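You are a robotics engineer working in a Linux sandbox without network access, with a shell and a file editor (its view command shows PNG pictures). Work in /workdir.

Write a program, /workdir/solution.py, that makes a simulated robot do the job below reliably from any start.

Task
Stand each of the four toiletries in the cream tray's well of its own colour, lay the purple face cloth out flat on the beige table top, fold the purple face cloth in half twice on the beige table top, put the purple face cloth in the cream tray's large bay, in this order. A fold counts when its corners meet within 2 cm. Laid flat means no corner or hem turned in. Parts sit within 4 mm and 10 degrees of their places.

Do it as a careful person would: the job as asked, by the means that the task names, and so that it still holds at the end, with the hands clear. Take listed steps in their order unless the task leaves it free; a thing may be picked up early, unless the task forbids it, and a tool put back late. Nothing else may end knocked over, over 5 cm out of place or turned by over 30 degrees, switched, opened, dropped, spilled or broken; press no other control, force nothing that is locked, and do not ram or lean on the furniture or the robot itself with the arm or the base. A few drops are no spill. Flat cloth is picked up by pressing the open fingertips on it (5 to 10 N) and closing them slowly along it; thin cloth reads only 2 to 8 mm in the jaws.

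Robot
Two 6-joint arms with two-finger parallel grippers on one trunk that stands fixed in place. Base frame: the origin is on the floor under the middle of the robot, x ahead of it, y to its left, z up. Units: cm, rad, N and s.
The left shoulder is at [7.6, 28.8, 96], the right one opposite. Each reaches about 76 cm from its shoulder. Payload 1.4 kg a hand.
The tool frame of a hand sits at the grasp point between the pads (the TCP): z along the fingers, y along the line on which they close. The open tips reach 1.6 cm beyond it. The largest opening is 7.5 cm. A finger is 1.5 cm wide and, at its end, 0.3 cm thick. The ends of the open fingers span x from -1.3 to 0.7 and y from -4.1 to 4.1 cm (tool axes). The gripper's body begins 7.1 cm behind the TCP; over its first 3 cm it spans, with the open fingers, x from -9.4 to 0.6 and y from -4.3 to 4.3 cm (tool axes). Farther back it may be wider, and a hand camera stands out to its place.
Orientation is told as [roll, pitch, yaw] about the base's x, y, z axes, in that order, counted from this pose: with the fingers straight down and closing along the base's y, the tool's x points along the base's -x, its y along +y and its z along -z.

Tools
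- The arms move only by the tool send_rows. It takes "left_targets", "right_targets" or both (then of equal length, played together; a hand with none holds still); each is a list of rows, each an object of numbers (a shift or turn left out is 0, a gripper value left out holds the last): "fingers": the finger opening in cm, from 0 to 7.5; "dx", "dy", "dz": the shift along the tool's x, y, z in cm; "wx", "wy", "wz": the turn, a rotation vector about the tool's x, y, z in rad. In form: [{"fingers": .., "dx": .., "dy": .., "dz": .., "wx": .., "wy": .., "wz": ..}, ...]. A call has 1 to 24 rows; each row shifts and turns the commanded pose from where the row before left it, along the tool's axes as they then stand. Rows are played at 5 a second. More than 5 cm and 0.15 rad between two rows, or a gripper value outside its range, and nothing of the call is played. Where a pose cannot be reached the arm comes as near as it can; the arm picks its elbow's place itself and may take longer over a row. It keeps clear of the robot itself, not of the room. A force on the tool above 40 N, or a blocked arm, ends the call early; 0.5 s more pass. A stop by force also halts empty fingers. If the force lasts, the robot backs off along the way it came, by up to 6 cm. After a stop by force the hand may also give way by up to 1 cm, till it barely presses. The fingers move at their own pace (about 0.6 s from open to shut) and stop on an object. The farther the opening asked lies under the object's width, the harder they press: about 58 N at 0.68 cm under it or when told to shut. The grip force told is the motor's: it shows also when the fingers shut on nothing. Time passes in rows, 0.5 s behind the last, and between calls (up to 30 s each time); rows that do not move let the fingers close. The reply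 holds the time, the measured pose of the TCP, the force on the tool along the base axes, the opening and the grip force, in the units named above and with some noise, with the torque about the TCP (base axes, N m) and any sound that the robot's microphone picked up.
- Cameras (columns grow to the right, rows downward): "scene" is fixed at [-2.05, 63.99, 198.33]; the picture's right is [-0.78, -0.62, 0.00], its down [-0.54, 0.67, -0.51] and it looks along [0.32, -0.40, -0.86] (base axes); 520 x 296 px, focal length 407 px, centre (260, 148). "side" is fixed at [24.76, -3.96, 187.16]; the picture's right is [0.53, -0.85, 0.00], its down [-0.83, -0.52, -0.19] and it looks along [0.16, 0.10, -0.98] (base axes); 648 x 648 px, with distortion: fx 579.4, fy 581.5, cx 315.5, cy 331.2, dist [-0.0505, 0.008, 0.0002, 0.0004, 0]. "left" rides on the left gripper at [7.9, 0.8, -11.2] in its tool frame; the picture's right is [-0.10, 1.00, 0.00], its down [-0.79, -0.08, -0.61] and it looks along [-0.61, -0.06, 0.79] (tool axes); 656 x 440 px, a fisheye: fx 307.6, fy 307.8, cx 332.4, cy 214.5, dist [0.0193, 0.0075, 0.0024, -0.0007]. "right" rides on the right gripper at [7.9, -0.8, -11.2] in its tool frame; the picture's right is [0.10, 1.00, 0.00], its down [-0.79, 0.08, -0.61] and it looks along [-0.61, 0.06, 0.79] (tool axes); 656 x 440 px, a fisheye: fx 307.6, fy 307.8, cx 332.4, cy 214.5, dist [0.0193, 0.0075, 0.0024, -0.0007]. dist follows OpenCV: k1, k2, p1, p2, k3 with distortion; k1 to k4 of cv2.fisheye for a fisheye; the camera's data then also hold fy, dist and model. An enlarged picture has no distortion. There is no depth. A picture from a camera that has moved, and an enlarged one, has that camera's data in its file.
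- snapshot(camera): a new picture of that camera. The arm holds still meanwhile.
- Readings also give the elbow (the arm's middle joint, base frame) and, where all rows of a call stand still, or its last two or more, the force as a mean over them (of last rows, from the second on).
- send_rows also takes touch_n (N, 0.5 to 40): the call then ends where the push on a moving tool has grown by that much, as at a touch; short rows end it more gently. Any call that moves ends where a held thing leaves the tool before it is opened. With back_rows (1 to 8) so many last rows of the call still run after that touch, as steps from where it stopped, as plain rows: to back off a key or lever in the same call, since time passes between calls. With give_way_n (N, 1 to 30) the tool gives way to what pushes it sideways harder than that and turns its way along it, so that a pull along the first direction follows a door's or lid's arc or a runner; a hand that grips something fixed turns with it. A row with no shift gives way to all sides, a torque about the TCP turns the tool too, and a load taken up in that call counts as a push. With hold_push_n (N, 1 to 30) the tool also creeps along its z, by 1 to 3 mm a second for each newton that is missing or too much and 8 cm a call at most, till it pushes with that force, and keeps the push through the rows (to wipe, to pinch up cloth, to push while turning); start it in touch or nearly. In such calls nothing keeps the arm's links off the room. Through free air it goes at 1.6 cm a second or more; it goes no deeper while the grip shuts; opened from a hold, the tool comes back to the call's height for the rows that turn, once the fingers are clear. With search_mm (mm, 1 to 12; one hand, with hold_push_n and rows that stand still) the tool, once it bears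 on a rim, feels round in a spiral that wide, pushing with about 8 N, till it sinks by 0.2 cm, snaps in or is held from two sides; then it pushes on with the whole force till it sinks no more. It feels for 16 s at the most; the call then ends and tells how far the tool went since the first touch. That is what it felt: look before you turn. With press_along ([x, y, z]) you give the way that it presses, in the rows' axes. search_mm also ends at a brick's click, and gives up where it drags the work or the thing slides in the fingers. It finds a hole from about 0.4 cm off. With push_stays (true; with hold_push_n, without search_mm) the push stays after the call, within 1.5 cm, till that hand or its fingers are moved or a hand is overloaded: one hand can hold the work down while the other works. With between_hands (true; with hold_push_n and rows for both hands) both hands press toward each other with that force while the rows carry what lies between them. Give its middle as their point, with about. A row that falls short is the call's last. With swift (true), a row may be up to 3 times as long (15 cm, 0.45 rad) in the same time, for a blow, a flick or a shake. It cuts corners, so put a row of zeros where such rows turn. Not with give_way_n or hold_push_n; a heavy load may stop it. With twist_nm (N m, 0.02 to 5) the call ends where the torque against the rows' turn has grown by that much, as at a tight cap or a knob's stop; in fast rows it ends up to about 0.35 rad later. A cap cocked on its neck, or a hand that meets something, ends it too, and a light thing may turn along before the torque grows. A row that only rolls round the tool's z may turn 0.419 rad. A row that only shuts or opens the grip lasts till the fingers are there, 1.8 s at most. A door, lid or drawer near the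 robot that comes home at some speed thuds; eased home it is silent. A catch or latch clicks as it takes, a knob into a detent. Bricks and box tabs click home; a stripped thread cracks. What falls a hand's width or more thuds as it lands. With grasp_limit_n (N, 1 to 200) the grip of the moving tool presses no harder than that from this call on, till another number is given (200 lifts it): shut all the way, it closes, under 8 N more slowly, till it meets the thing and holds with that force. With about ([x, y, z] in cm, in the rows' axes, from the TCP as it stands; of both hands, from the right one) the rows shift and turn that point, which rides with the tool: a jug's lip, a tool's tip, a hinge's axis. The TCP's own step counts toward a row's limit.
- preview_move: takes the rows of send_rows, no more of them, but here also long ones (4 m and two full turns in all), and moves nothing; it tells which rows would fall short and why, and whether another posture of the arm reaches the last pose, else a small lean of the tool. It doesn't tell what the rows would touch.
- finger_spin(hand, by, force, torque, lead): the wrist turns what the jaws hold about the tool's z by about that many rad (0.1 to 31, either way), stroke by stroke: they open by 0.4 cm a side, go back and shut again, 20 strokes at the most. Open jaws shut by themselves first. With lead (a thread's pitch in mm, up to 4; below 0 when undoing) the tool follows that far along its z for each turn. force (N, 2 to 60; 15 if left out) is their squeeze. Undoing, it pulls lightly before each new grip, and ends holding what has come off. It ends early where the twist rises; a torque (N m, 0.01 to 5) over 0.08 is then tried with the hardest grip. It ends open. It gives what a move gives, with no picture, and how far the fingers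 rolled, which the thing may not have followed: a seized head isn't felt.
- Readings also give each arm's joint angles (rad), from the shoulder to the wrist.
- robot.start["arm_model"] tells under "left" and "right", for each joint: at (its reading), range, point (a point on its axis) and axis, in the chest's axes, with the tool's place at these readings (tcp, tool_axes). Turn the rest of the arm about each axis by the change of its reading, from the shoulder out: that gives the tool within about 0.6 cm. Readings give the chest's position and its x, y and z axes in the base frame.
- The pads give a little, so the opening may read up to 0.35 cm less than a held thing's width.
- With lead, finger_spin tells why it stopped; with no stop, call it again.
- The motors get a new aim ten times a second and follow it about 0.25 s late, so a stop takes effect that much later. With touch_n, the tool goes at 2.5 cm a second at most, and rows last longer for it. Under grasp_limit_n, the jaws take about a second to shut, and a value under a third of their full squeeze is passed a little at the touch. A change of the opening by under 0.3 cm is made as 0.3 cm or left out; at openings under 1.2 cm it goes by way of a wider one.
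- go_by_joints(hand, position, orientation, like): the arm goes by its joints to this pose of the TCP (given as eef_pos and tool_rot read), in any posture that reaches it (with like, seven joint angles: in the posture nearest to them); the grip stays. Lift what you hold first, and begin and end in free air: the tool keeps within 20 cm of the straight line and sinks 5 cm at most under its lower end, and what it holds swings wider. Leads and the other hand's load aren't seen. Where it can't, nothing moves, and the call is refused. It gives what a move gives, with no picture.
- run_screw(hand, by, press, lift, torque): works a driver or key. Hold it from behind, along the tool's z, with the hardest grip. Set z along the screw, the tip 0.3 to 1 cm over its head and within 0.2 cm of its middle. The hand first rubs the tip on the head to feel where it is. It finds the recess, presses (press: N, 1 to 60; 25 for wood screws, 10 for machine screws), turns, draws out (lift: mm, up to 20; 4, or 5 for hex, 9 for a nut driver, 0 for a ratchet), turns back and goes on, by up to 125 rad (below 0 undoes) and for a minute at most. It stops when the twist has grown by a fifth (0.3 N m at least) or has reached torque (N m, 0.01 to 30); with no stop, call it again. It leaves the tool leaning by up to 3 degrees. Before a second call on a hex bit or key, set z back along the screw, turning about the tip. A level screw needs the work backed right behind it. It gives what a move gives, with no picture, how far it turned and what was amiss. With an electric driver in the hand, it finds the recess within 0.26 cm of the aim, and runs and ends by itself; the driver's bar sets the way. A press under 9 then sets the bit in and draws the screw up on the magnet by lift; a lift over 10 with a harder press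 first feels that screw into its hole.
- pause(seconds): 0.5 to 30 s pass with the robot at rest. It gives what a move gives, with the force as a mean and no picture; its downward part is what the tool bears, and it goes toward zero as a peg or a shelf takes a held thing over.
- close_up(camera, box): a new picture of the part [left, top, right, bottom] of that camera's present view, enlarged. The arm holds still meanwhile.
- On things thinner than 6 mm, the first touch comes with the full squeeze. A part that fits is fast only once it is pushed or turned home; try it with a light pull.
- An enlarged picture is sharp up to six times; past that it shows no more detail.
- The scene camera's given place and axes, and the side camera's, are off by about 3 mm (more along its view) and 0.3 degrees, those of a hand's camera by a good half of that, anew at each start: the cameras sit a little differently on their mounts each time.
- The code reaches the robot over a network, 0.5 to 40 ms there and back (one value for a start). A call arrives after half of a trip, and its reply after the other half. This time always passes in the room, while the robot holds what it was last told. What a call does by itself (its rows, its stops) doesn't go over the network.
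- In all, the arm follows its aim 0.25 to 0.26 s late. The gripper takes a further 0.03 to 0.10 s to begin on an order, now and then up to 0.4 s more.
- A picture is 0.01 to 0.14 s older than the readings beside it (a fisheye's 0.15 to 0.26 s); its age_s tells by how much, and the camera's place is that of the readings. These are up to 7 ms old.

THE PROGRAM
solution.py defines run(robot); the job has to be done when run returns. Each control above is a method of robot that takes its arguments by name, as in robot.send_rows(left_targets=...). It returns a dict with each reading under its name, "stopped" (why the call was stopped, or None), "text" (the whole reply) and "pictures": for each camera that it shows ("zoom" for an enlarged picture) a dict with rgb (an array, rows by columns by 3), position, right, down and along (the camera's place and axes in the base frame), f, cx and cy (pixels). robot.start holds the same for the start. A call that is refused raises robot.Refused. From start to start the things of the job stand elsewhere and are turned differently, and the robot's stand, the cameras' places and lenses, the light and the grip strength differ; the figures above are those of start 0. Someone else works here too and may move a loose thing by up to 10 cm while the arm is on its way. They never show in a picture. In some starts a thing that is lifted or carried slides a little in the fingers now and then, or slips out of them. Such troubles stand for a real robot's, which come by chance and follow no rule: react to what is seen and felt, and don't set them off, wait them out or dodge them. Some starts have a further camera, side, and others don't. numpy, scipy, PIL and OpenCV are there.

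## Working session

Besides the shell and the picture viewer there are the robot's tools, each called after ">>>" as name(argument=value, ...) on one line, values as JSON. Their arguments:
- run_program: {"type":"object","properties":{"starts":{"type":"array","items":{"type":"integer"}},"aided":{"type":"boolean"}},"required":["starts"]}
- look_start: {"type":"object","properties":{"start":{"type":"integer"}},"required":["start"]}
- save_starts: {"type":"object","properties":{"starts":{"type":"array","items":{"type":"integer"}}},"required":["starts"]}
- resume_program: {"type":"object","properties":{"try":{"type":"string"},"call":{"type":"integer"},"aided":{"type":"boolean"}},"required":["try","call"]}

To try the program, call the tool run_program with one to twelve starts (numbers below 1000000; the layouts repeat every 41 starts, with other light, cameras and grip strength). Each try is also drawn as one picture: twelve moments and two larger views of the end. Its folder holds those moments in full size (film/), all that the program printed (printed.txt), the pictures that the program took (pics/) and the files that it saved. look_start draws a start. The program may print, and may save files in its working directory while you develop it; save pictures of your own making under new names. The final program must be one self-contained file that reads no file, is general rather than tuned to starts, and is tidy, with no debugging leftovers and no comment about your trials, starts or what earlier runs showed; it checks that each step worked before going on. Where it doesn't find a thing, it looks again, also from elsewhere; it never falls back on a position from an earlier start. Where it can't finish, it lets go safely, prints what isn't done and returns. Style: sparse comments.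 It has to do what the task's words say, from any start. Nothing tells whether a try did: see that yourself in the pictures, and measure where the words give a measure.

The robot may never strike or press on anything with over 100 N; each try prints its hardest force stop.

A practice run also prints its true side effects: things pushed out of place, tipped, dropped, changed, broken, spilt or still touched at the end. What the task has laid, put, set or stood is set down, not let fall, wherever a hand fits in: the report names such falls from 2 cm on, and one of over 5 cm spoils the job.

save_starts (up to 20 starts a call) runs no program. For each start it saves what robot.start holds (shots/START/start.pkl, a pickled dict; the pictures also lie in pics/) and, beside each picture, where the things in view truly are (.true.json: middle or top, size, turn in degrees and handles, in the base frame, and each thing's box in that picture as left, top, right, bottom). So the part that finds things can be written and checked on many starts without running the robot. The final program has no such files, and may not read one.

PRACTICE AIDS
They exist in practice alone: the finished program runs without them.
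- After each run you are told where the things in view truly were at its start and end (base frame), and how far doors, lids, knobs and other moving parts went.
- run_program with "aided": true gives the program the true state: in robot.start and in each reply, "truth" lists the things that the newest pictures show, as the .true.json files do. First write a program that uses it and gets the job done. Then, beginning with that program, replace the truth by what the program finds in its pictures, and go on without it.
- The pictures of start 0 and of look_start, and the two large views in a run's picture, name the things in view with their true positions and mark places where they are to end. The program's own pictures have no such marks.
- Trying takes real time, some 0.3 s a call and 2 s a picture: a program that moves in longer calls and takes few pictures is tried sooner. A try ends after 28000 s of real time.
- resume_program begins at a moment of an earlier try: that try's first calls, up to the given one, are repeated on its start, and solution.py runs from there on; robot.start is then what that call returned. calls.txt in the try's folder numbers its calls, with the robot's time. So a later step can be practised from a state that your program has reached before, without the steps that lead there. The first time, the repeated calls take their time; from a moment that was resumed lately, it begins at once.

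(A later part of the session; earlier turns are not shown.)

```bash
cd /workdir; cat src/h_outline.py src/i_hands.py src/j_cloth.py
```

```text
class Corner:
    """A point of the cloth's outline: its place, the ways along its two edges and how far these run straight."""

    def __init__(self, ring, seen, k, step):
        def stretch(sign, start, end):
            return ring[(k + sign * np.arange(round(start / step), round(end / step) + 1)) % len(ring)]

        lines = []
        for sign in (1, -1):
            points = stretch(sign, 0.8, 3.6)
            way = np.linalg.svd(points - points.mean(0))[2][0]
            lines.append((points.mean(0), way * np.sign(way @ (points[-1] - points[0]))))
        (a, u), (b, v) = lines
        self.edges, self.inward = np.array([u, v]), unit(u + v)
        self.angle = math.acos(np.clip(u @ v, -1, 1))
        apex = a + u * np.linalg.lstsq(np.c_[u, -v], b - a, rcond=1e-3)[0][0]
        self.blunt = norm(ring - apex).min()
        self.at = apex if self.blunt < 0.6 else ring[k]
        self.runs = []
        for sign in (1, -1):
            points = stretch(sign, 0.8, 32) - self.at
            bulge = np.abs(np.tril(left_of(unit(points)) @ points.T)).max(1)
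            self.runs.append(norm(points[np.argmax(np.r_[bulge > 0.3 + 0.025 * norm(points), True]) - 1]))
        self.seen = seen[(k + np.arange(-8, 9)) % len(ring)].mean() > 0.7

    @property
    def squareness(self):
        """About 1 for one of the cloth's own corners lying free, less for the end of a fold."""
        right = math.exp(-((self.angle - np.pi / 2) / 0.3) ** 2)
        return right * (0.5 + 0.25 * np.minimum(np.array(self.runs) / 10, 1).sum()) / (1 + (self.blunt / 0.8) ** 2)


class Outline:
    """The cloth's outline on the table top, merged from some views."""
    CELL, STEP = 0.15, 0.2

    def __init__(self, views, centre, half=36.0, z=TABLE_Z + 0.3):
        self.views = views
        self.origin = np.asarray(centre[:2]) - half
        cells = self.origin + self.CELL * np.stack(np.mgrid[:2 * half / self.CELL, :2 * half / self.CELL], -1)
        cloth, bare = np.zeros((2,) + cells.shape[:2], bool)
        for view in views:
            purple = view.colour('purple')
            clear = ~purple & ~view.hidden & (view.table | view.colour('red') | ~view.by_fingers) & (view.value > 30)
            close = norm(cells - view.origin[:2]) < 1.9 * (view.origin[2] - z)
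            found = view.at(blur(np.dstack([purple, clear]), 0.7), lifted(cells, z)) > 0.5
            cloth |= found[..., 0] & close
            bare |= found[..., 1] & close
        parts = blobs(grown(grown(cloth & ~bare, -1), 1), 20 / self.CELL ** 2)
        self.found, self.corners = bool(parts), []
        if not parts:
            return
        self.mask = ndimage.binary_fill_holes(parts[0])
        self.area, self.centre = self.mask.sum() * self.CELL ** 2, cells[self.mask].mean(0)
        pixels = max(cv2.findContours(self.mask.astype(np.uint8), cv2.RETR_EXTERNAL, cv2.CHAIN_APPROX_NONE)[0], key=len)[:, 0, ::-1]
        seen = grown(bare & ~self.mask, 5)[tuple(pixels.T)]
        ring = ndimage.gaussian_filter1d(cells[tuple(pixels.T)], 1.2, axis=0, mode='wrap')
        length = np.r_[0, np.cumsum(norm(np.diff(ring, axis=0)))]
        even = np.arange(0, length[-1], self.STEP)
        self.ring = np.stack([np.interp(even, length, c) for c in ring.T], -1)
        self.seen = np.interp(even, length, seen) > 0.5
        ahead, back = (np.roll(self.ring, k, 0) - self.ring for k in (-10, 10))
        bend = wrap(bearing(ahead) - bearing(-back))
        bend *= np.sign(bend.sum())
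        peaks = np.nonzero((bend == ndimage.maximum_filter1d(bend, 21, mode='wrap')) & (bend > 0.6))[0]
        self.corners = [c for c in (Corner(self.ring, self.seen, k, self.STEP) for k in peaks) if c.seen]

    def nearest(self, xy, within):
        near = [c for c in self.corners if norm(c.at - xy) < within]
        return min(near, key=lambda c: norm(c.at - xy), default=None)

    def box(self):
        """The rectangle that fits best, as its four corners, and how far the outline strays from it near each of them."""
        (x, y), size, angle = cv2.minAreaRect(self.ring.astype(np.float32))
        pose, half = np.array([x, y, rad(angle)]), np.array(size) / 2
        local = within(pose, self.ring)
        side = np.argmin(np.c_[half - local, half + local], 1)
        lines = []
        for k in range(4):
            points = self.ring[side == k] if (side == k).sum() > 5 else self.ring
            vx, vy, px, py = cv2.fitLine(points.astype(np.float32), cv2.DIST_HUBER, 0.2, 0.01, 0.01).ravel()
            lines.append((np.array([-vy, vx]), vx * py - vy * px))
        corners = np.array([np.linalg.lstsq(np.array([a[0], b[0]]), np.array([a[1], b[1]]), rcond=1e-3)[0]
                            for a, b in zip(lines, lines[1:] + lines[:1])], float)
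        return corners, norm(corners[:, None] - self.ring).min(1)


def corner_near(view, xy, within):
    """The squarest corner that a close view shows about `xy`, or None."""
    close = Outline([view], xy, 14)
    near = [c for c in close.corners if norm(c.at - xy) < within and abs(c.angle - np.pi / 2) < 0.45]
    return min(near, key=lambda c: c.at[0] + c.blunt, default=None)


def hem_shift(view, edge, inward):
    """How far inward of `edge` a close view shows the cloth's outline; None if it shows none there."""
    close = Outline([view], edge, 12)
    if not close.found:
        return None
    local = within(np.r_[edge, bearing(inward)], close.ring[close.seen])
    local = local[(np.abs(local[:, 0]) < 3.5) & (np.abs(local[:, 1]) < 4.5)]
    return np.median(local[:, 0]) if len(local) > 8 else None


def lower_length(view, corner, way, along, radius):
    """How far a fold of this radius lies from the lower layer's hem, beside that hem's corner; None if the view hides either."""
    close = Outline([view], corner + 7 * (way + along), 22)
    if not close.found:
        return None
    u, v = (close.ring - corner) @ way, (close.ring - corner) @ along
    straight = close.seen & (np.abs(np.roll(u, 4) - np.roll(u, -4)) < 0.6) & (v > 0.5) & (v < 8)
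    hem, fold = u[straight & (np.abs(u) < 3.5)], u[straight & (np.abs(u - 16) < 6)]
    view.dbg = close.ring[straight]
    if min(len(hem), len(fold)) < 6:
        return None
    slope = (np.median(fold) - (view.origin[:2] - corner) @ way) / (view.origin[2] - TABLE_Z)
    return np.median(fold) - slope * (radius - 0.3) - radius * (math.hypot(1, slope) - 1) - np.median(hem)


LEANS = rad(np.arange(0, 41, 5))


def aimed(heading, lean, yaw):
    """Fingers leaning toward `heading`, and turned about themselves to face `yaw`."""
    return tool(heading, lean) @ turn(np.asarray(heading - yaw)[..., None] * UP)


def rolled(R, inward, roll):
    """Tool axes tipped so that the fingers point `inward` by this angle."""
    return turn(-roll * lifted(left_of(inward), 0)) @ R


def yielding(arm, xy, depth):
    """How far the soft arm slides outward when it is aimed `depth` under the table top."""
    return 0.022 * depth * (norm(xy - arm.kin.base) - 20) * unit(xy - arm.kin.base)


class ClothHands:
    """Looks at the cloth, pinches it, carries it and lets it go."""
    OPEN, EMPTY = 3.5, 0.135
    # layers: how far in they are pinned, the opening, the hand's roll before and after, the least reading of a full hold
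    SCOOPS = {2: (3.0, 5.0, rad([8, 14]), 0.35), 4: (3.8, 6.0, rad([20, 30]), 0.7)}

    def __init__(self, bot):
        self.bot, self.world = bot, bot.world
        self.touched = {}

    def viewpoint(self, arm, centre, aside):
        """(cost, pose) from which this hand's camera takes in the cloth about `centre`."""
        side = np.sign(arm.kin.base[1])
        back, shift, yaw, lean = (a.ravel() for a in np.meshgrid([22, 18, 27, 33], np.array([0, 6, 13, -6]), rad([0, 20, 40, -15]), rad([20, 30])))
        yaw = -side * (yaw + 0.012 * aside)
        R = tool(yaw, lean)
        eye = centre + np.c_[-back, side * (aside + shift)]
        p = lifted(eye, 101.0) - (R @ CAMERA) * [1, 1, 0]
        cost = np.abs(back - 22 - 25 * (lean - 0.35)) / 10 + np.abs(shift) / 10 + np.abs(yaw - bearing(centre - eye) * 0.4) + lean
        cost[(arm.room(p, R, self.OPEN, elbow=0.7) < 2) | (norm(p[:, :2] - arm.kin.base) < 17)] = np.inf
        return cost.min(), (p[cost.argmin()], R[cost.argmin()])

    def observe(self, centre, z):
        """The cloth's whole outline at the height z, looked for about `centre`; None if it is not there."""
        bot, views, target = self.bot, [], centre
        for aside in (17, 22, 13):
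            options = {arm: self.viewpoint(arm, target, aside) for arm in bot.arms}
            if max(cost for cost, _ in options.values()) > 2.2:
                arm = min(bot.arms, key=lambda a: norm(target - a.kin.base))
                options = {arm: self.viewpoint(arm, target, 14 - aside)}
                if not np.isfinite(options[arm][0]):
                    options[arm] = 0, bot.lookout(arm, target, ahead=aside)
                bot.make_way(arm, options[arm][1][0])
            bot.go({arm: pose for arm, (_, pose) in options.items()}, fingers=7.5, rest=2)
            views += [bot.look(arm) for arm in options]
            outline = Outline(views, centre, z=z)
            if not outline.found:
                return None
            trace('outline', bot, outline)
            if outline.seen.mean() > 0.93:
                break
            centre = outline.centre
            target = (centre + outline.ring[~outline.seen].mean(0)) / 2
        return outline

    def pinch_axes(self, arm, xy, yaw=None):
        """(cost, tool axes) for a pinch at `xy` with both fingertips level, facing `yaw` or the reverse if possible."""
        heading = arm.heading(xy)
        wanted = heading if yaw is None else heading + wrap(yaw - heading, np.pi)
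        yaws, leans = (a.ravel() for a in np.meshgrid(wanted + rad([0, -12, 12, -25, 25, -45, 45, -70, 70]), LEANS))
        R = tool(yaws, leans)
        gap = np.min([arm.room(*by_tip(lifted(xy, z), R), self.OPEN, elbow=elbow) for z, elbow in ((74.5, 1.0), (81, 0.8))], 0)
        cost = np.where(gap > 0.1, np.abs(yaws - wanted) + leans + 0.5 / (np.clip(gap, 0.1, 1.5) + 0.3) - 0.28, np.inf)
        return cost.min(), R[cost.argmin()]

    def edge_axes(self, arm, spots, opening, roll=0.0, ignore=()):
        """(cost, level tool axes at the first spot) for each of the two ways to close across an edge
        that passes through the spots, [(xy, inward), ...]."""
        turns, leans = np.meshgrid([np.pi / 2, -np.pi / 2], LEANS)
        gap, low = 9.0, 74.5 + opening / 2 * math.sin(roll)
        for xy, inward in spots:
            R = rolled(tool(bearing(inward) + turns, leans), inward, roll)
            for z, elbow in ((low, 1.0), (81, 0.8)):
                gap = np.minimum(gap, arm.room(*by_tip(lifted(xy, z), R), opening, ignore, elbow))
        yaws = bearing(spots[0][1]) + turns
        cost = np.where(gap > 0.1, leans + 0.25 * np.abs(wrap(yaws - arm.heading(spots[0][0]))) + 0.5 / (np.clip(gap, 0.1, 1.5) + 0.3), np.inf)
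        return [(cost[k, j], tool(yaws[k, j], leans[k, j])) for j, k in enumerate(cost.argmin(0)) if np.isfinite(cost[k, j])]

    def leans(self, arm, xy, inward, side, stops):
        """What each of the LEANS costs a hand that closes across a hem and passes the stops, (way inward, height, roll, opening)."""
        yaw, gap = bearing(inward) + side * np.pi / 2, np.full(len(LEANS), 9.0)
        for s, z, roll, opening in stops:
            if gap.max() > 0.1:
                pose = by_tip(lifted(xy + s * inward, z), rolled(tool(yaw, LEANS), inward, roll))
                gap = np.minimum(gap, arm.room(*pose, opening, elbow=1.0 if z < 80 else 0.8))
        return np.where(gap > 0.1, LEANS + 0.15 * abs(wrap(yaw - arm.heading(xy))) + 0.5 / (np.clip(gap, 0.1, 1.5) + 0.3), np.inf)

    def peek_pose(self, arm, corner, outward, slant=0.55):
        """(cost, pose) from which the hand's camera sees a corner closely and from outside, `slant` off the vertical."""
        swing, away, lean, z = (a.ravel() for a in np.meshgrid(rad([0, -15, 15, -30, 30, -45, 45, -70, 70]), [3, 0, 6, -2.3], rad([0, 12, 24]), [81.0, 84, 88]))
        yaw = bearing(-outward) + swing
        p, R = by_tip(lifted(corner - away[:, None] * toward(yaw), z), tool(yaw, lean))
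        eye = p + R @ CAMERA - lifted(corner, TABLE_Z + 1)
        cost = np.abs(swing) + 2 * np.abs(np.arctan2(norm(eye[:, :2]), eye[:, 2]) - slant) + (z - 81) / 15 + 0.3 * lean
        cost[arm.room(p, R, 7.5, flying=True) < 1] = np.inf
        return cost.min(), (p[cost.argmin()], R[cost.argmin()])

    def peek(self, corners):
        """Enlarged views of corners, [(xy, outward), ...]."""
        bot, views = self.bot, []
        choices = [min(((*self.peek_pose(arm, *corner), arm) for arm in bot.arms), key=lambda choice: choice[0]) for corner in corners]
        if not all(np.isfinite(cost) for cost, _, _ in choices):
            raise Trouble('a corner cannot be looked at')
        together = len({arm for _, _, arm in choices}) == 2
        if together:
            bot.go({arm: pose for _, pose, arm in choices}, fingers=7.5, rest=2)
        for (xy, outward), (_, pose, arm) in zip(corners, choices):
            if not together:
                bot.make_way(arm, xy)
                bot.go({arm: pose}, fingers=7.5, rest=2)
            views.append(bot.enlarge(arm, lifted(xy - 2 * outward, TABLE_Z + 1), 6.0))
            trace('peek', bot, views[-1], xy, outward)
        return views

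    def apart(self, poses):
        """The clearance between the two hands at these poses."""
        (a, ra), (b, rb) = (arm.balls(arm.kin.inverse(p, R)[0], self.OPEN) for arm, (p, R) in poses.items())
        return (norm(a[:, None] - b) - ra[:, None] - rb).min()

    def hover(self, spots, opening=7.5):
        """Takes the hands over their spots, {arm: (xy, tool axes)}, and gives their views."""
        bot = self.bot
        goals = {arm: by_tip(lifted(xy, 81.0), R) for arm, (xy, R) in spots.items()}
        if len(goals) == 1:
            bot.make_way(*goals.keys(), *(g[0] for g in goals.values()))
        if any(arm.room(*pose, opening) < 0.5 for arm, pose in goals.items()):
            opening = self.OPEN
        bot.go(goals, fingers=opening, rest=2)
        return {arm: bot.look(arm) for arm in goals}

    def close_on(self, spots, opening=OPEN, lightly=0.0):
        """Presses the open fingertips on the cloth and shuts them. Gives the hands that caught nothing."""
        bot = self.bot
        depths = {arm: min(1.7, 1.7 * (norm(xy - arm.kin.base) / 45) ** 2 - lightly) if lightly else 1.7 for arm, (xy, _) in spots.items()}
        bot.play({arm: [by_tip(lifted(xy, 77.0), R)] for arm, (xy, R) in spots.items()}, step=2.5, fingers=opening, rest=1)
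        self.touched.update({arm: (xy + arm.tip[:2]) / 2 for arm, (xy, _) in spots.items()})
        bot.play({arm: [by_tip(lifted(xy, 75.2), R), by_tip(lifted(xy, 74.3), R), by_tip(lifted(xy - yielding(arm, xy, depths[arm]), TABLE_Z - depths[arm]), R)]
                  for arm, (xy, R) in spots.items()}, step=1.5, rest=1, press=True)
        bot.grip(spots, 0.0)
        trace('pinch', bot, spots)
        return [arm for arm in spots if arm.opening < self.EMPTY]

    def pinch(self, corners, inset=2.0, lightly=0.0):
        """Pinches the cloth at its corners, {arm: (corner, tool axes)}. Gives the corners as they were last seen."""
        bot, todo, corners = self.bot, list(corners), dict(corners)
        for attempt in range(4):
            spots = {arm: (corners[arm][0].at + inset * corners[arm][0].inward, corners[arm][1]) for arm in todo}
            if attempt:
                bot.grip(todo, self.OPEN)
                bot.rise({arm: arm.pose[0][2] + 6.5 for arm in todo})
                for arm, (xy, R) in spots.items():
                    spots[arm] = xy, self.along_weave(arm, corners[arm][0], xy, R)
                    bot.play({arm: [by_tip(lifted(xy, 81.0), spots[arm][1])]}, fingers=7.5, rest=2)
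            views = {arm: bot.look(arm) for arm in todo} if attempt else self.hover(spots)
            for arm, view in views.items():
                old, R = corners[arm][0], spots[arm][1]
                close = Outline([view], old.at, 16)
                corner = close.nearest(old.at, 3.0) if close.found else None
                trace('close', bot, arm, close, old, corner)
                if corner is None and not (close.found and norm(close.ring - old.at).min() < 1.5):
                    raise Trouble('the cloth has shifted')
                corners[arm] = corner or old, R
                spots[arm] = corners[arm][0].at + (inset + 0.3 * attempt) * corners[arm][0].inward, R
            todo = self.close_on(spots, lightly=lightly * (attempt < 2))
            if not todo:
                return {arm: corner for arm, (corner, _) in corners.items()}
        raise Trouble('the fingers catch no cloth')

    def along_weave(self, arm, corner, xy, R):
        """Other axes than R that close along an edge of the corner, as the cloth pleats best that way; R if there are none."""
        other = self.bot.other(arm)
        for edge in sorted(corner.edges, key=lambda edge: abs(abs(wrap(bearing(edge) - facing(R), np.pi)) - 1.0)):
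            cost, axes = self.pinch_axes(arm, xy, bearing(edge))
            if np.isfinite(cost) and self.apart({arm: by_tip(lifted(xy, 76), axes), other: other.pose}) > 3:
                return axes
        return R

    def scoop(self, arm, edge, inward, R, layers):
        """Takes hold of all layers at a hem: one finger pins them while the other comes in along the table top."""
        bot, depth = self.bot, 1.5
        pin, opening, rolls, least = self.SCOOPS[layers]
        view = self.hover({arm: (edge + (pin - opening / 2) * inward, rolled(R, inward, rolls[0]))})[arm]
        shift = hem_shift(view, edge, inward)
        if shift is None:
            raise Trouble('the cloth has shifted')
        xy = edge + (shift + pin - opening / 2) * inward

        def pose(xy, z, share):
            roll = rolls[0] + share * (rolls[1] - rolls[0])
            return by_tip(lifted(xy, z + max(opening * (1 - share), 1) / 2 * math.sin(roll)), rolled(R, inward, roll))

        bot.play({arm: [pose(xy, 78.2, 0)]}, step=2.5, fingers=opening, rest=1)
        aim = xy - yielding(arm, xy, depth)
        bot.play({arm: [pose(xy, 75.4, 0), pose(xy, 74.4, 0), pose(aim, TABLE_Z - depth, 0)]}, step=1.5, rest=1, press=True)
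        for share, rest in ((0.5, 1), (1.0, 2)):
            way = [pose(aim + inward * share * opening / 2, TABLE_Z - depth, share)]
            bot.play({arm: way}, step=2.5, fingers=opening * (1 - share), rest=rest, press=True)
        trace('scoop', bot, arm, shift, R)
        if arm.opening < least:
            raise Trouble('the fingers did not get all layers')

    def reaching(self, arm, tip, yaw):
        """The pose with the fingertips at `tip`, facing `yaw`, that leans the least; None if there is none."""
        heading, leans = arm.heading(tip), np.arange(0, 1.0, 0.03)
        p, R = by_tip(tip, aimed(heading, leans, heading + np.clip(wrap(yaw - heading), -1.85, 1.85)))
        q, margin = arm.kin.inverse(p, R)
        good = (margin > 0.16) & (q[:, 2] > (0.95 if tip[2] < 80 else 0.8))
        return (p[good.argmax()], R[good.argmax()]) if good.any() else None

    def carrying(self, arm, tip, yaw):
        pose = self.reaching(arm, np.asarray(tip, float), yaw)
        if pose is None:
            raise Trouble(f'the {arm.name} hand does not reach that far')
        return pose

    def carry(self, ways, step=2.5, rest=0):
        """Moves hands that hold cloth through their poses, {arm: [pose, ...]}."""
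        for _ in range(4):
            if self.bot.play(ways, step=step, rest=rest, press=True) or any(arm.opening < self.EMPTY for arm in ways):
                break
            if self.bot.forced:
                raise Trouble(f'stopped with the cloth: {self.bot.stopped}')
            done = min(np.argmin([norm(p - arm.pose[0]) for p, _ in way]) for arm, way in ways.items())
            ways = {arm: way[min(done + ('short' in self.bot.stopped), len(way) - 1):] for arm, way in ways.items()}
        if any(arm.opening < self.EMPTY for arm in ways):
            raise Trouble('the cloth has left the fingers')

    def release(self, arms):
        self.bot.grip(arms, self.OPEN)
        self.bot.rise({arm: arm.pose[0][2] + 7 for arm in arms}, step=2.5)

    def slip_out(self, arm, way, opening):
        """Lets go of a scooped hem, drawing the lower finger from under it."""
        self.bot.move(arm, arm.pose[0] + lifted(way, 0), fingers=opening, rest=2)
        self.bot.rise({arm: arm.pose[0][2] + 7}, step=2.5)

    def let_go(self):
        """Lays down whatever a failed step has left in the fingers."""
        arms = [arm for arm in self.bot.arms if arm.opening < 2.0]
        holding = [arm for arm in arms if arm.opening >= self.EMPTY and arm.tip[2] > 79]
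        ways = {}
        for arm in holding:
            for z in (76.0, 80.0, 88.0):
                pose = self.reaching(arm, lifted([max(arm.tip[0] - 0.4 * (arm.tip[2] - z), 31), arm.tip[1]], z), facing(arm.pose[1]))
                if pose and arm.room(*pose, self.OPEN) > 0.3:
                    ways[arm] = [pose]
                    break
        if ways:
            self.bot.play(ways, step=2.5)
        if arms:
            self.release(arms)


def best_place(bot, red):
    """(score, middle) of the best place for the flat cloth, with the red tray at the pose `red`."""
    world, half = bot.world, CLOTH_SIDE / 2
    middles = np.stack(np.mgrid[42.5:52:1.0, -20:22:0.5], -1).reshape(-1, 2)
    edge = middles[:, None] + sides([half, half], 13, 0)[0]
    gaps = [world.on_table(edge) - 0.5, world.from_leaflet(edge) - 0.5, box_distance(within(world.pose('kit'), edge), KIT_HALF)]
    if red is not None:
        gaps.append(box_distance(within(red, edge), RED_HALF))
    room = np.min(gaps, (0, 2))
    reach = np.max([norm(middles + [half - 1.3, np.sign(arm.kin.base[1]) * (half - 1.3)] - arm.kin.base) for arm in bot.arms], 0)
    score = np.minimum(room, 3.5) + 0.1 * np.minimum(room, 7) - 0.05 * reach - np.maximum(reach - 58, 0) - 0.1 * np.abs(middles[:, 0] - 44.5)
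    return score.max(), middles[score.argmax()]


class Flattener:
    """Works the cloth toward lying flat at its place, one move at a time."""

    def __init__(self, hands):
        self.hands, self.bot = hands, hands.bot
        self.held_at = self.own_corners = np.zeros((0, 2))
        self.inset, self.lightly = 2.0, 0.0

    def worth(self, corner):
        fresh = norm(self.held_at - corner.at).min(initial=9) > 4
        own = norm(self.own_corners - corner.at).min(initial=9) < 5
        return corner.squareness * (1 if fresh else 0.7) + 0.25 * fresh * (corner.angle < 2.2) + 0.6 * own

    def pair_worth(self, a, b):
        """How likely the cloth is to hang flat when held at these two corners."""
        span = norm(a.at - b.at)
        straight = min(max((run for run, edge in zip(c.runs, c.edges) if edge @ (o.at - c.at) > 0.95 * span), default=0) for c, o in ((a, b), (b, a)))
        return self.worth(a) + self.worth(b) + 0.4 * min(straight / span, 1) - 0.15 * max(span - CLOTH_SIDE - 1.5, 0)

    def axes(self, arm, corner):
        heading = arm.heading(corner.at)
        yaw = heading + wrap(bearing(corner.edges[0]) - heading, np.pi / 2) if self.lightly else None
        return self.hands.pinch_axes(arm, corner.at + self.inset * corner.inward, yaw)

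    def best_pair(self, outline):
        """The two corners to lift the cloth by, {arm: (corner, tool axes)}; None if it has to be drawn over first."""
        hands, left, right = self.hands, self.bot.left, self.bot.right
        pairs = sorted(((self.pair_worth(a, b), a, b) for a, b in itertools.permutations(outline.corners, 2)
                        if a.at[1] > b.at[1] and norm(a.at - b.at) > 10), key=lambda p: -p[0])
        for worth, a, b in pairs:
            if worth < pairs[0][0] - 0.45:
                break
            spots = {arm: c.at + self.inset * c.inward for arm, c in ((left, a), (right, b))}
            axes = {left: self.axes(left, a), right: self.axes(right, b)}
            if all(np.isfinite(cost) for cost, _ in axes.values()):
                if hands.apart({arm: by_tip(lifted(spots[arm], 75), R) for arm, (_, R) in axes.items()}) > 2.0:
                    return {left: (a, axes[left][1]), right: (b, axes[right][1])}
        return None

    def draw_over(self, outline, place, high):
        """Drags the cloth by its best corner across its place, so that the rest of it trails within the other hand's reach."""
        hands, options = self.hands, []
        side = 1 if outline.centre[1] < place[1] else -1
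        for corner, arm in itertools.product(outline.corners, self.bot.arms):
            start = corner.at + self.inset * corner.inward
            cost, R = self.axes(arm, corner)
            for x, beyond in itertools.product((34, 38, 42, 46), (12, 8, 4, 0, -4)):
                goal = np.array([x, place[1] + side * beyond])
                if norm(goal - arm.kin.base) < 59 and (high or norm(goal - start) > 6):
                    room = self.bot.world.clearance(lifted(np.linspace(start, goal, 8)[2:], 75)).min()
                    detour = 0.01 * abs(x - start[0]) - 0.02 * beyond - 0.03 * min(room, 8)
                    options.append((0.3 * cost - self.worth(corner) + 0.01 * start[0] + detour, corner, arm, R, goal))
        cost, corner, arm, R, goal = min(options, key=lambda o: o[0], default=[np.inf] * 5)
        if not np.isfinite(cost):
            raise Trouble('no corner of the cloth can be reached')
        self.bot.make_way(arm, corner.at, goal, place - [0, side * 12])
        hands.pinch({arm: (corner, R)}, self.inset, self.lightly)
        start, yaw = arm.tip[:2], facing(R)
        stops = [(start + (goal - start) * t, z) for t, z in zip(np.linspace(0, 1, 6), (76.5, 77.5, 77.5, 77.5, 77, 74.9))]
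        if self.bot.world.clearance(lifted(np.linspace(start, goal, 20)[1:], 76)).min() < 4:
            stops = [(start, 84)] + [(xy, 84) for xy, _ in stops[1:]] + stops[-1:]
        if high:
            back = np.array([goal[0], place[1] - side * 8])
            stops = [(start, 80), (start, 96), ((start + back) / 2, 105)]
            stops += [(back + (goal - back) * t, z) for t, z in ((0, 107), (0.3, 94), (0.6, 83), (0.9, 77), (1, 74.9))]
        hands.carry({arm: [hands.carrying(arm, lifted(xy, z), yaw + t * wrap(arm.heading(goal) - yaw))
                           for (xy, z), t in zip(stops, np.linspace(0, 1, len(stops)))]}, step=3.0)
        hands.release([arm])
        self.held_at, self.own_corners = np.zeros((0, 2)), goal[None] if high else np.zeros((0, 2))
        return (place + goal) / 2 if high else (outline.centre + goal - start + goal) / 2

    def spread(self, pair, place):
        """Lifts the cloth with both hands, draws it taut and lays it down with the side up that was up."""
        bot, hands, arms = self.bot, self.hands, self.bot.arms
        corners = hands.pinch(pair, self.inset, self.lightly)
        line = bot.left.tip[:2] - bot.right.tip[:2]
        away = sum(corner.inward for corner in corners.values()) @ left_of(unit(line)) > 0.3
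        span, end = norm(line), place[0] + (1 if away else -1) * (CLOTH_SIDE / 2 - 1.2)
        yaws = {arm: np.clip(facing(arm.pose[1]) + np.pi / 2 - bearing(line), -0.6, 0.6) for arm in arms}

        def hangs_free(x):
            hem = lifted(np.c_[np.full(7, x), place[1] + np.linspace(-15, 15, 7)], 78)
            tips = {arm: np.array([x, place[1] + np.sign(arm.kin.base[1]) * 11, 108]) for arm in arms}
            return x > 26 and bot.world.clearance(hem).min() > 1 and all(hands.reaching(arm, tip, yaws[arm]) for arm, tip in tips.items())

        tops = end + (-1 if away else 1) * np.arange(31.0, 15, -1.5)
        top = next(filter(hangs_free, tops), tops[-1])

        def through(*stops):
            return {arm: [hands.carrying(arm, [x, place[1] + np.sign(arm.kin.base[1]) * apart / 2, z], yaws[arm]) for x, z, apart in stops]
                    for arm in arms}

        middle = np.clip((bot.left.tip[0] + bot.right.tip[0]) / 2, 36, 55)
        ways = through((middle, 90, span - 1), ((middle + top) / 2, 100, span - 1), (top, 108, span - 1))
        hands.carry({arm: [hands.carrying(arm, arm.tip + 4 * UP, facing(arm.pose[1]))] + way for arm, way in ways.items()}, 3.0, 1)
        for span in np.arange(min(span + 1, 42), 43, 2.0):
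            hands.carry(through((top, 108, span)), rest=1)
            taut = norm(bot.left.tip - bot.right.tip)
            trace('stretch', bot, span, taut, away)
            if span - taut > 1.3:
                break
        stops = ((-0.03, 106), (0.33, 90), (0.7, 79.5), (0.96, 76), (1, 74.9))
        hands.carry(through(*((top + t * (end - top), z, taut + 0.2) for t, z in stops)), rest=1)
        self.held_at, self.own_corners = np.array([arm.tip[:2] for arm in arms]), np.zeros((0, 2))
        hands.release(arms)
        return place

    def advance(self, outline, place, folds):
        """Makes the next move, and tells where the cloth should lie after it. Well inside a corner, only the top layer is caught."""
        self.inset, self.lightly, stacked = 4.3 if folds else 2.0, 0.5 * folds, folds == 2
        pair = None if stacked else self.best_pair(outline)
        return self.spread(pair, place) if pair else self.draw_over(outline, place, stacked)
```

```bash
cd /workdir; ls runs/051_start76 | head -30; grep -v "send\| look" runs/051_start76/log.txt | cut -c1-260; grep "send" runs/051_start76/log.txt | cut -c1-260
```

```text
c01_o.png
c02_n.png
c03_n.png
calls.txt
film
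film.png
log.txt
o01.pkl
pics
printed.txt
solution.py
v001.pkl
v002.pkl
v003.pkl
v004.pkl
 98.6 OUTLINE 1 seen 1.0 area 1.03 open 1.0 [[58.8, 19.5, 75.0], [58.2, -10.1, 74.3], [29.0, -9.5, 74.5], [29.4, 19.7, 75.2]] call 3
103.1  close left 2 shift [-0.17 -0.85] 0.93 true 0.27
103.1  close right 3 shift [-0.15  0.54] 0.88 true 0.3
112.5  PINCH [('l', 0.67, [0.5, 0.2, 74.2], [-2.0, -1.0, 18.0], -86, 0), ('r', 0.58, [0.3, 0.1, 74.3], [-1.0, 0.0, 13.0], 86, 0)]
112.5  HELD [('l', [3.18, 12.04], 0.67), ('r', [3.32, -12.2], 0.58)]
113.6 TROUBLE 10 the cloth has left the fingers 
 98.6   send 1 [('l', 3, [32.99, 19.69, 101.16], 7.45, [3.0, -1.0, 2.0]), ('r', 3, [33.12, -9.76, 101.23], 7.51, [3.0, 2.0, 2.0])] 
103.1   send 4 [('l', 13, [31.81, 18.27, 82.74], 7.45, [-1.0, 1.0, 0.0]), ('r', 13, [31.54, -8.04, 82.85], 7.51, [-1.0, -1.0, 1.0])] 
105.0   send 7 [('l', 3, [32.03, 17.49, 78.66], 3.46, [-1.0, 0.0, 0.0]), ('r', 3, [31.62, -7.34, 78.66], 3.49, [-0.0, -1.0, 1.0])] 
106.8   send 8 [('l', 6, [31.85, 17.58, 75.82], 3.46, [-3.0, 0.0, 19.0]), ('r', 6, [31.57, -7.31, 75.94], 3.49, [0.0, 1.0, 14.0])] 
112.5   send 9 [('l', 2, [32.28, 17.65, 75.81], 0.67, [-2.0, -1.0, 18.0]), ('r', 2, [31.82, -7.3, 75.9], 0.58, [-1.0, 0.0, 13.0])] 
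113.6   send 10 [('l', 15, [33.02, 17.48, 81.03], 0.23, [0.0, 1.0, -2.0]), ('r', 15, [32.56, -7.38, 81.04], 0.0, [-1.0, -1.0, -2.0])] stopped in row 3 (right hand): the held thing left the tool; the commanded pose is now the measured one
```

```bash
cd /workdir; nproc; sed -n 1,110p old/src_ctx10/k_fold.py
```

```text
2


def near_and_far(corners):
    """A rectangle's corners as [[near left, near right], [far left, far right]]."""
    pairs = corners[np.argsort(corners[:, 0])].reshape(2, 2, 2)
    return np.array([pair[np.argsort(-pair[:, 1])] for pair in pairs])


class Folder:
    """Folds the flat cloth toward the robot, then sideways, and carries it to the bay."""
    # layers: the radius of the fold, its distance from the lower hem when the hems meet, the fingertips' last height
    FOLDS = {1: (1.0, 14.0, 76.4), 2: (1.9, 15.1, 76.8)}
    DROP = {1: 1.2, 2: 0}
    GRIP, BEFORE, NEARER = 7.2, 6.0, 0.7
    INSET, WIDE, OFFSET = 2.3, 3.5, (0, 0)
    HANG = [(-18, 89.5), (-12.5, 84.5), (-7, 79.7), (-2, 76.7), (0, 76.0)]
    LIFT = [(0.5, 78), (2, 83), (4, 90)]
    LAY = [(7, 89.4), (6, 84.4), (3, 80), (1, 77.4), (0, 76.2)]

    def __init__(self, hands):
        self.hands, self.bot, self.world = hands, hands.bot, hands.world

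    def arc(self, starts, ends, stops, rest=1):
        """Carries pinched cloth, {arm: (xy, yaw)}, along an arch given as (share of the way, height)."""
        self.hands.carry({arm: [self.hands.carrying(arm, lifted(xy + t * (ends[arm] - xy), z), yaw) for t, z in stops]
                          for arm, (xy, yaw) in starts.items()}, rest=rest)

    def lay_over(self, ends, corners, way, layers, extra=None):
        """Carries the held hem over to `ends` in an arch, and comes again till the fold lies midway.
        `corners` gives each hand a corner of the lower hem and the way along that hem."""
        radius, goal, low = self.FOLDS[layers]
        starts = {arm: (arm.tip[:2], facing(arm.pose[1])) for arm in ends}
        arch = [(0.05, 77.2), (0.2, 81.5), (0.4, 85), (0.58, 86), (0.78, 84.5), (0.92, 81.5), (1, low + 2.5)]
        for attempt in range(4):
            self.arc(starts, ends, arch, rest=2)
            lengths = {arm: lower_length(self.bot.look(arm), *corners[arm][:1], way, corners[arm][1], radius) for arm in ends}
            excess = {arm: 0.0 if length is None else length - goal - (extra[arm] if extra else 0) for arm, length in lengths.items()}
            trace('lower', self.bot, lengths, {arm: (arm.tip[:2] - corners[arm][0]) @ way for arm in ends})
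            if max(map(abs, excess.values())) < 0.4 or attempt == 3:
                break
            ends = {arm: end - np.clip(1.5 * excess[arm], -3, 3) * way for arm, end in ends.items()}
            arch = [(0.85, 82), (0.6, 85), (0.4, 85), (0.58, 86), (0.78, 84.5)] * int(min(excess.values()) < -0.4) + arch[-2:]
        self.arc(starts, ends, [(1, low + self.DROP[layers])])

    def first_fold_plan(self, outline, place):
        """({arm: (place to pinch, tool axes)}, the way across the fold, the fold's last pose); None if the cloth lies unhandily."""
        hands, (near, far) = self.hands, near_and_far(outline.box()[0])
        middles = (near + far) / 2
        ahead, half = -left_of(unit(middles[0] - middles[1])), norm(middles[0] - middles[1]) / 2 - self.INSET
        for x in (45.5, 44.0, 42.5):
            end, options = np.array([x, place[1], 0.0]), []
            for arm, outward, offset in zip(self.bot.arms, (1, -1), self.OFFSET):
                xy = middles.mean(0) + outward * half * left_of(ahead) + offset * ahead
                options.append([])
                for side in (1, -1):
                    cost = hands.leans(arm, xy, ahead, side, [(0, 74.5, 0, self.WIDE), (0, 81, 0, self.WIDE)])
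                    cost += hands.leans(arm, placed(end, [0, outward * half]), toward(end[2]), side, [(s, z, 0, self.WIDE) for s, z in self.HANG[::2]])
                    options[-1] += [(c, xy, tool(bearing(ahead) + side * np.pi / 2, lean)) for c, lean in zip(cost, LEANS) if np.isfinite(c)]
            for pair in sorted(itertools.product(*options), key=lambda pair: pair[0][0] + pair[1][0]):
                spots = {arm: option[1:] for arm, option in zip(self.bot.arms, pair)}
                if hands.apart({arm: by_tip(lifted(xy, 75), R) for arm, (xy, R) in spots.items()}) > 4.0:
                    return spots, ahead, end
        return None

    def first_fold(self, spots, ahead, end):
        """Lifts the cloth by the middles of two hems, so that it hangs double, and lays it down so."""
        bot, hands = self.bot, self.hands
        hands.hover(spots)
        trace('mid', bot, spots, ahead)
        if hands.close_on(spots, self.WIDE):
            raise Trouble('the fingers catch no cloth')
        trace('mid', bot, spots, ahead)
        start = np.r_[(bot.left.tip + bot.right.tip)[:2] / 2, bearing(bot.left.tip - bot.right.tip) - np.pi / 2]
        half = norm(bot.left.tip - bot.right.tip) / 2 + 0.2

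        def through(stops):
            return {arm: [by_tip(lifted(placed(pose, [s, outward * half]), z), turn((pose[2] - start[2]) * UP) @ spots[arm][1])
                          for pose, s, z in stops] for arm, outward in zip(bot.arms, (1, -1))}

        hands.carry(through([(start, 0, 78), (start, 0, 89.5), (end, *self.HANG[0])]), rest=3)
        trace('film', bot, end)
        hands.carry(through([(end, *stop) for stop in self.HANG[1:]]), 2.0, rest=1)
        trace('film', bot, end)
        bot.grip(bot.arms, 5.0)
        bot.rise({arm: arm.pose[0][2] + 7 for arm in bot.arms}, step=2.5)
        return placed(end, [[-14, 14.7], [-14, -14.7]])

    def second_fold_plans(self, corners, side):
        """(cost, arm, place on the hem to lift, way to the other hem, that hem's corners, tool axes), the best first."""
        hands, plans = self.hands, []
        start, end = near_and_far(corners).transpose(1, 0, 2)[[side, 1 - side]]
        pin, opening, rolls, _ = hands.SCOOPS[2]
        edge, way = start[0] + self.GRIP * unit(start[1] - start[0]), unit((end - start).sum(0))
        for arm in self.bot.arms:
            for cost, R in hands.edge_axes(arm, [(edge + (pin - opening / 2) * way, way)], opening, rolls[0]):
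                last = hands.reaching(arm, lifted(end.mean(0) - 3 * way, 76.8), facing(R))
                if last and math.cos(facing(R)) > 0 and arm.room(*last, 6.0) > 0.2:
                    plans.append((cost + math.acos(min(-last[1][2, 2], 1)), arm, edge, way, end, R))
        stowing = self.stow_plans(np.r_[end, ((start + end) / 2)[::-1]], end[0]) if plans else []
        return sorted([(cost + (0.5 * stowing[0][0] if stowing else 3), *rest) for cost, *rest in plans], key=lambda plan: plan[0])

    def second_fold(self, plan):
        bot, hands = self.bot, self.hands
        _, arm, edge, way, end, R = plan
        bot.make_way(arm, edge, end[0])
        hands.scoop(arm, edge, way, R, 2)
        along = unit(end[1] - end[0])
        self.lay_over({arm: end[0] + (self.GRIP - self.NEARER) * along - self.BEFORE * way}, {arm: (end[0], along)}, -way, 2)
        hands.slip_out(arm, 3 * way, 6.0)
        return end[:1]
```

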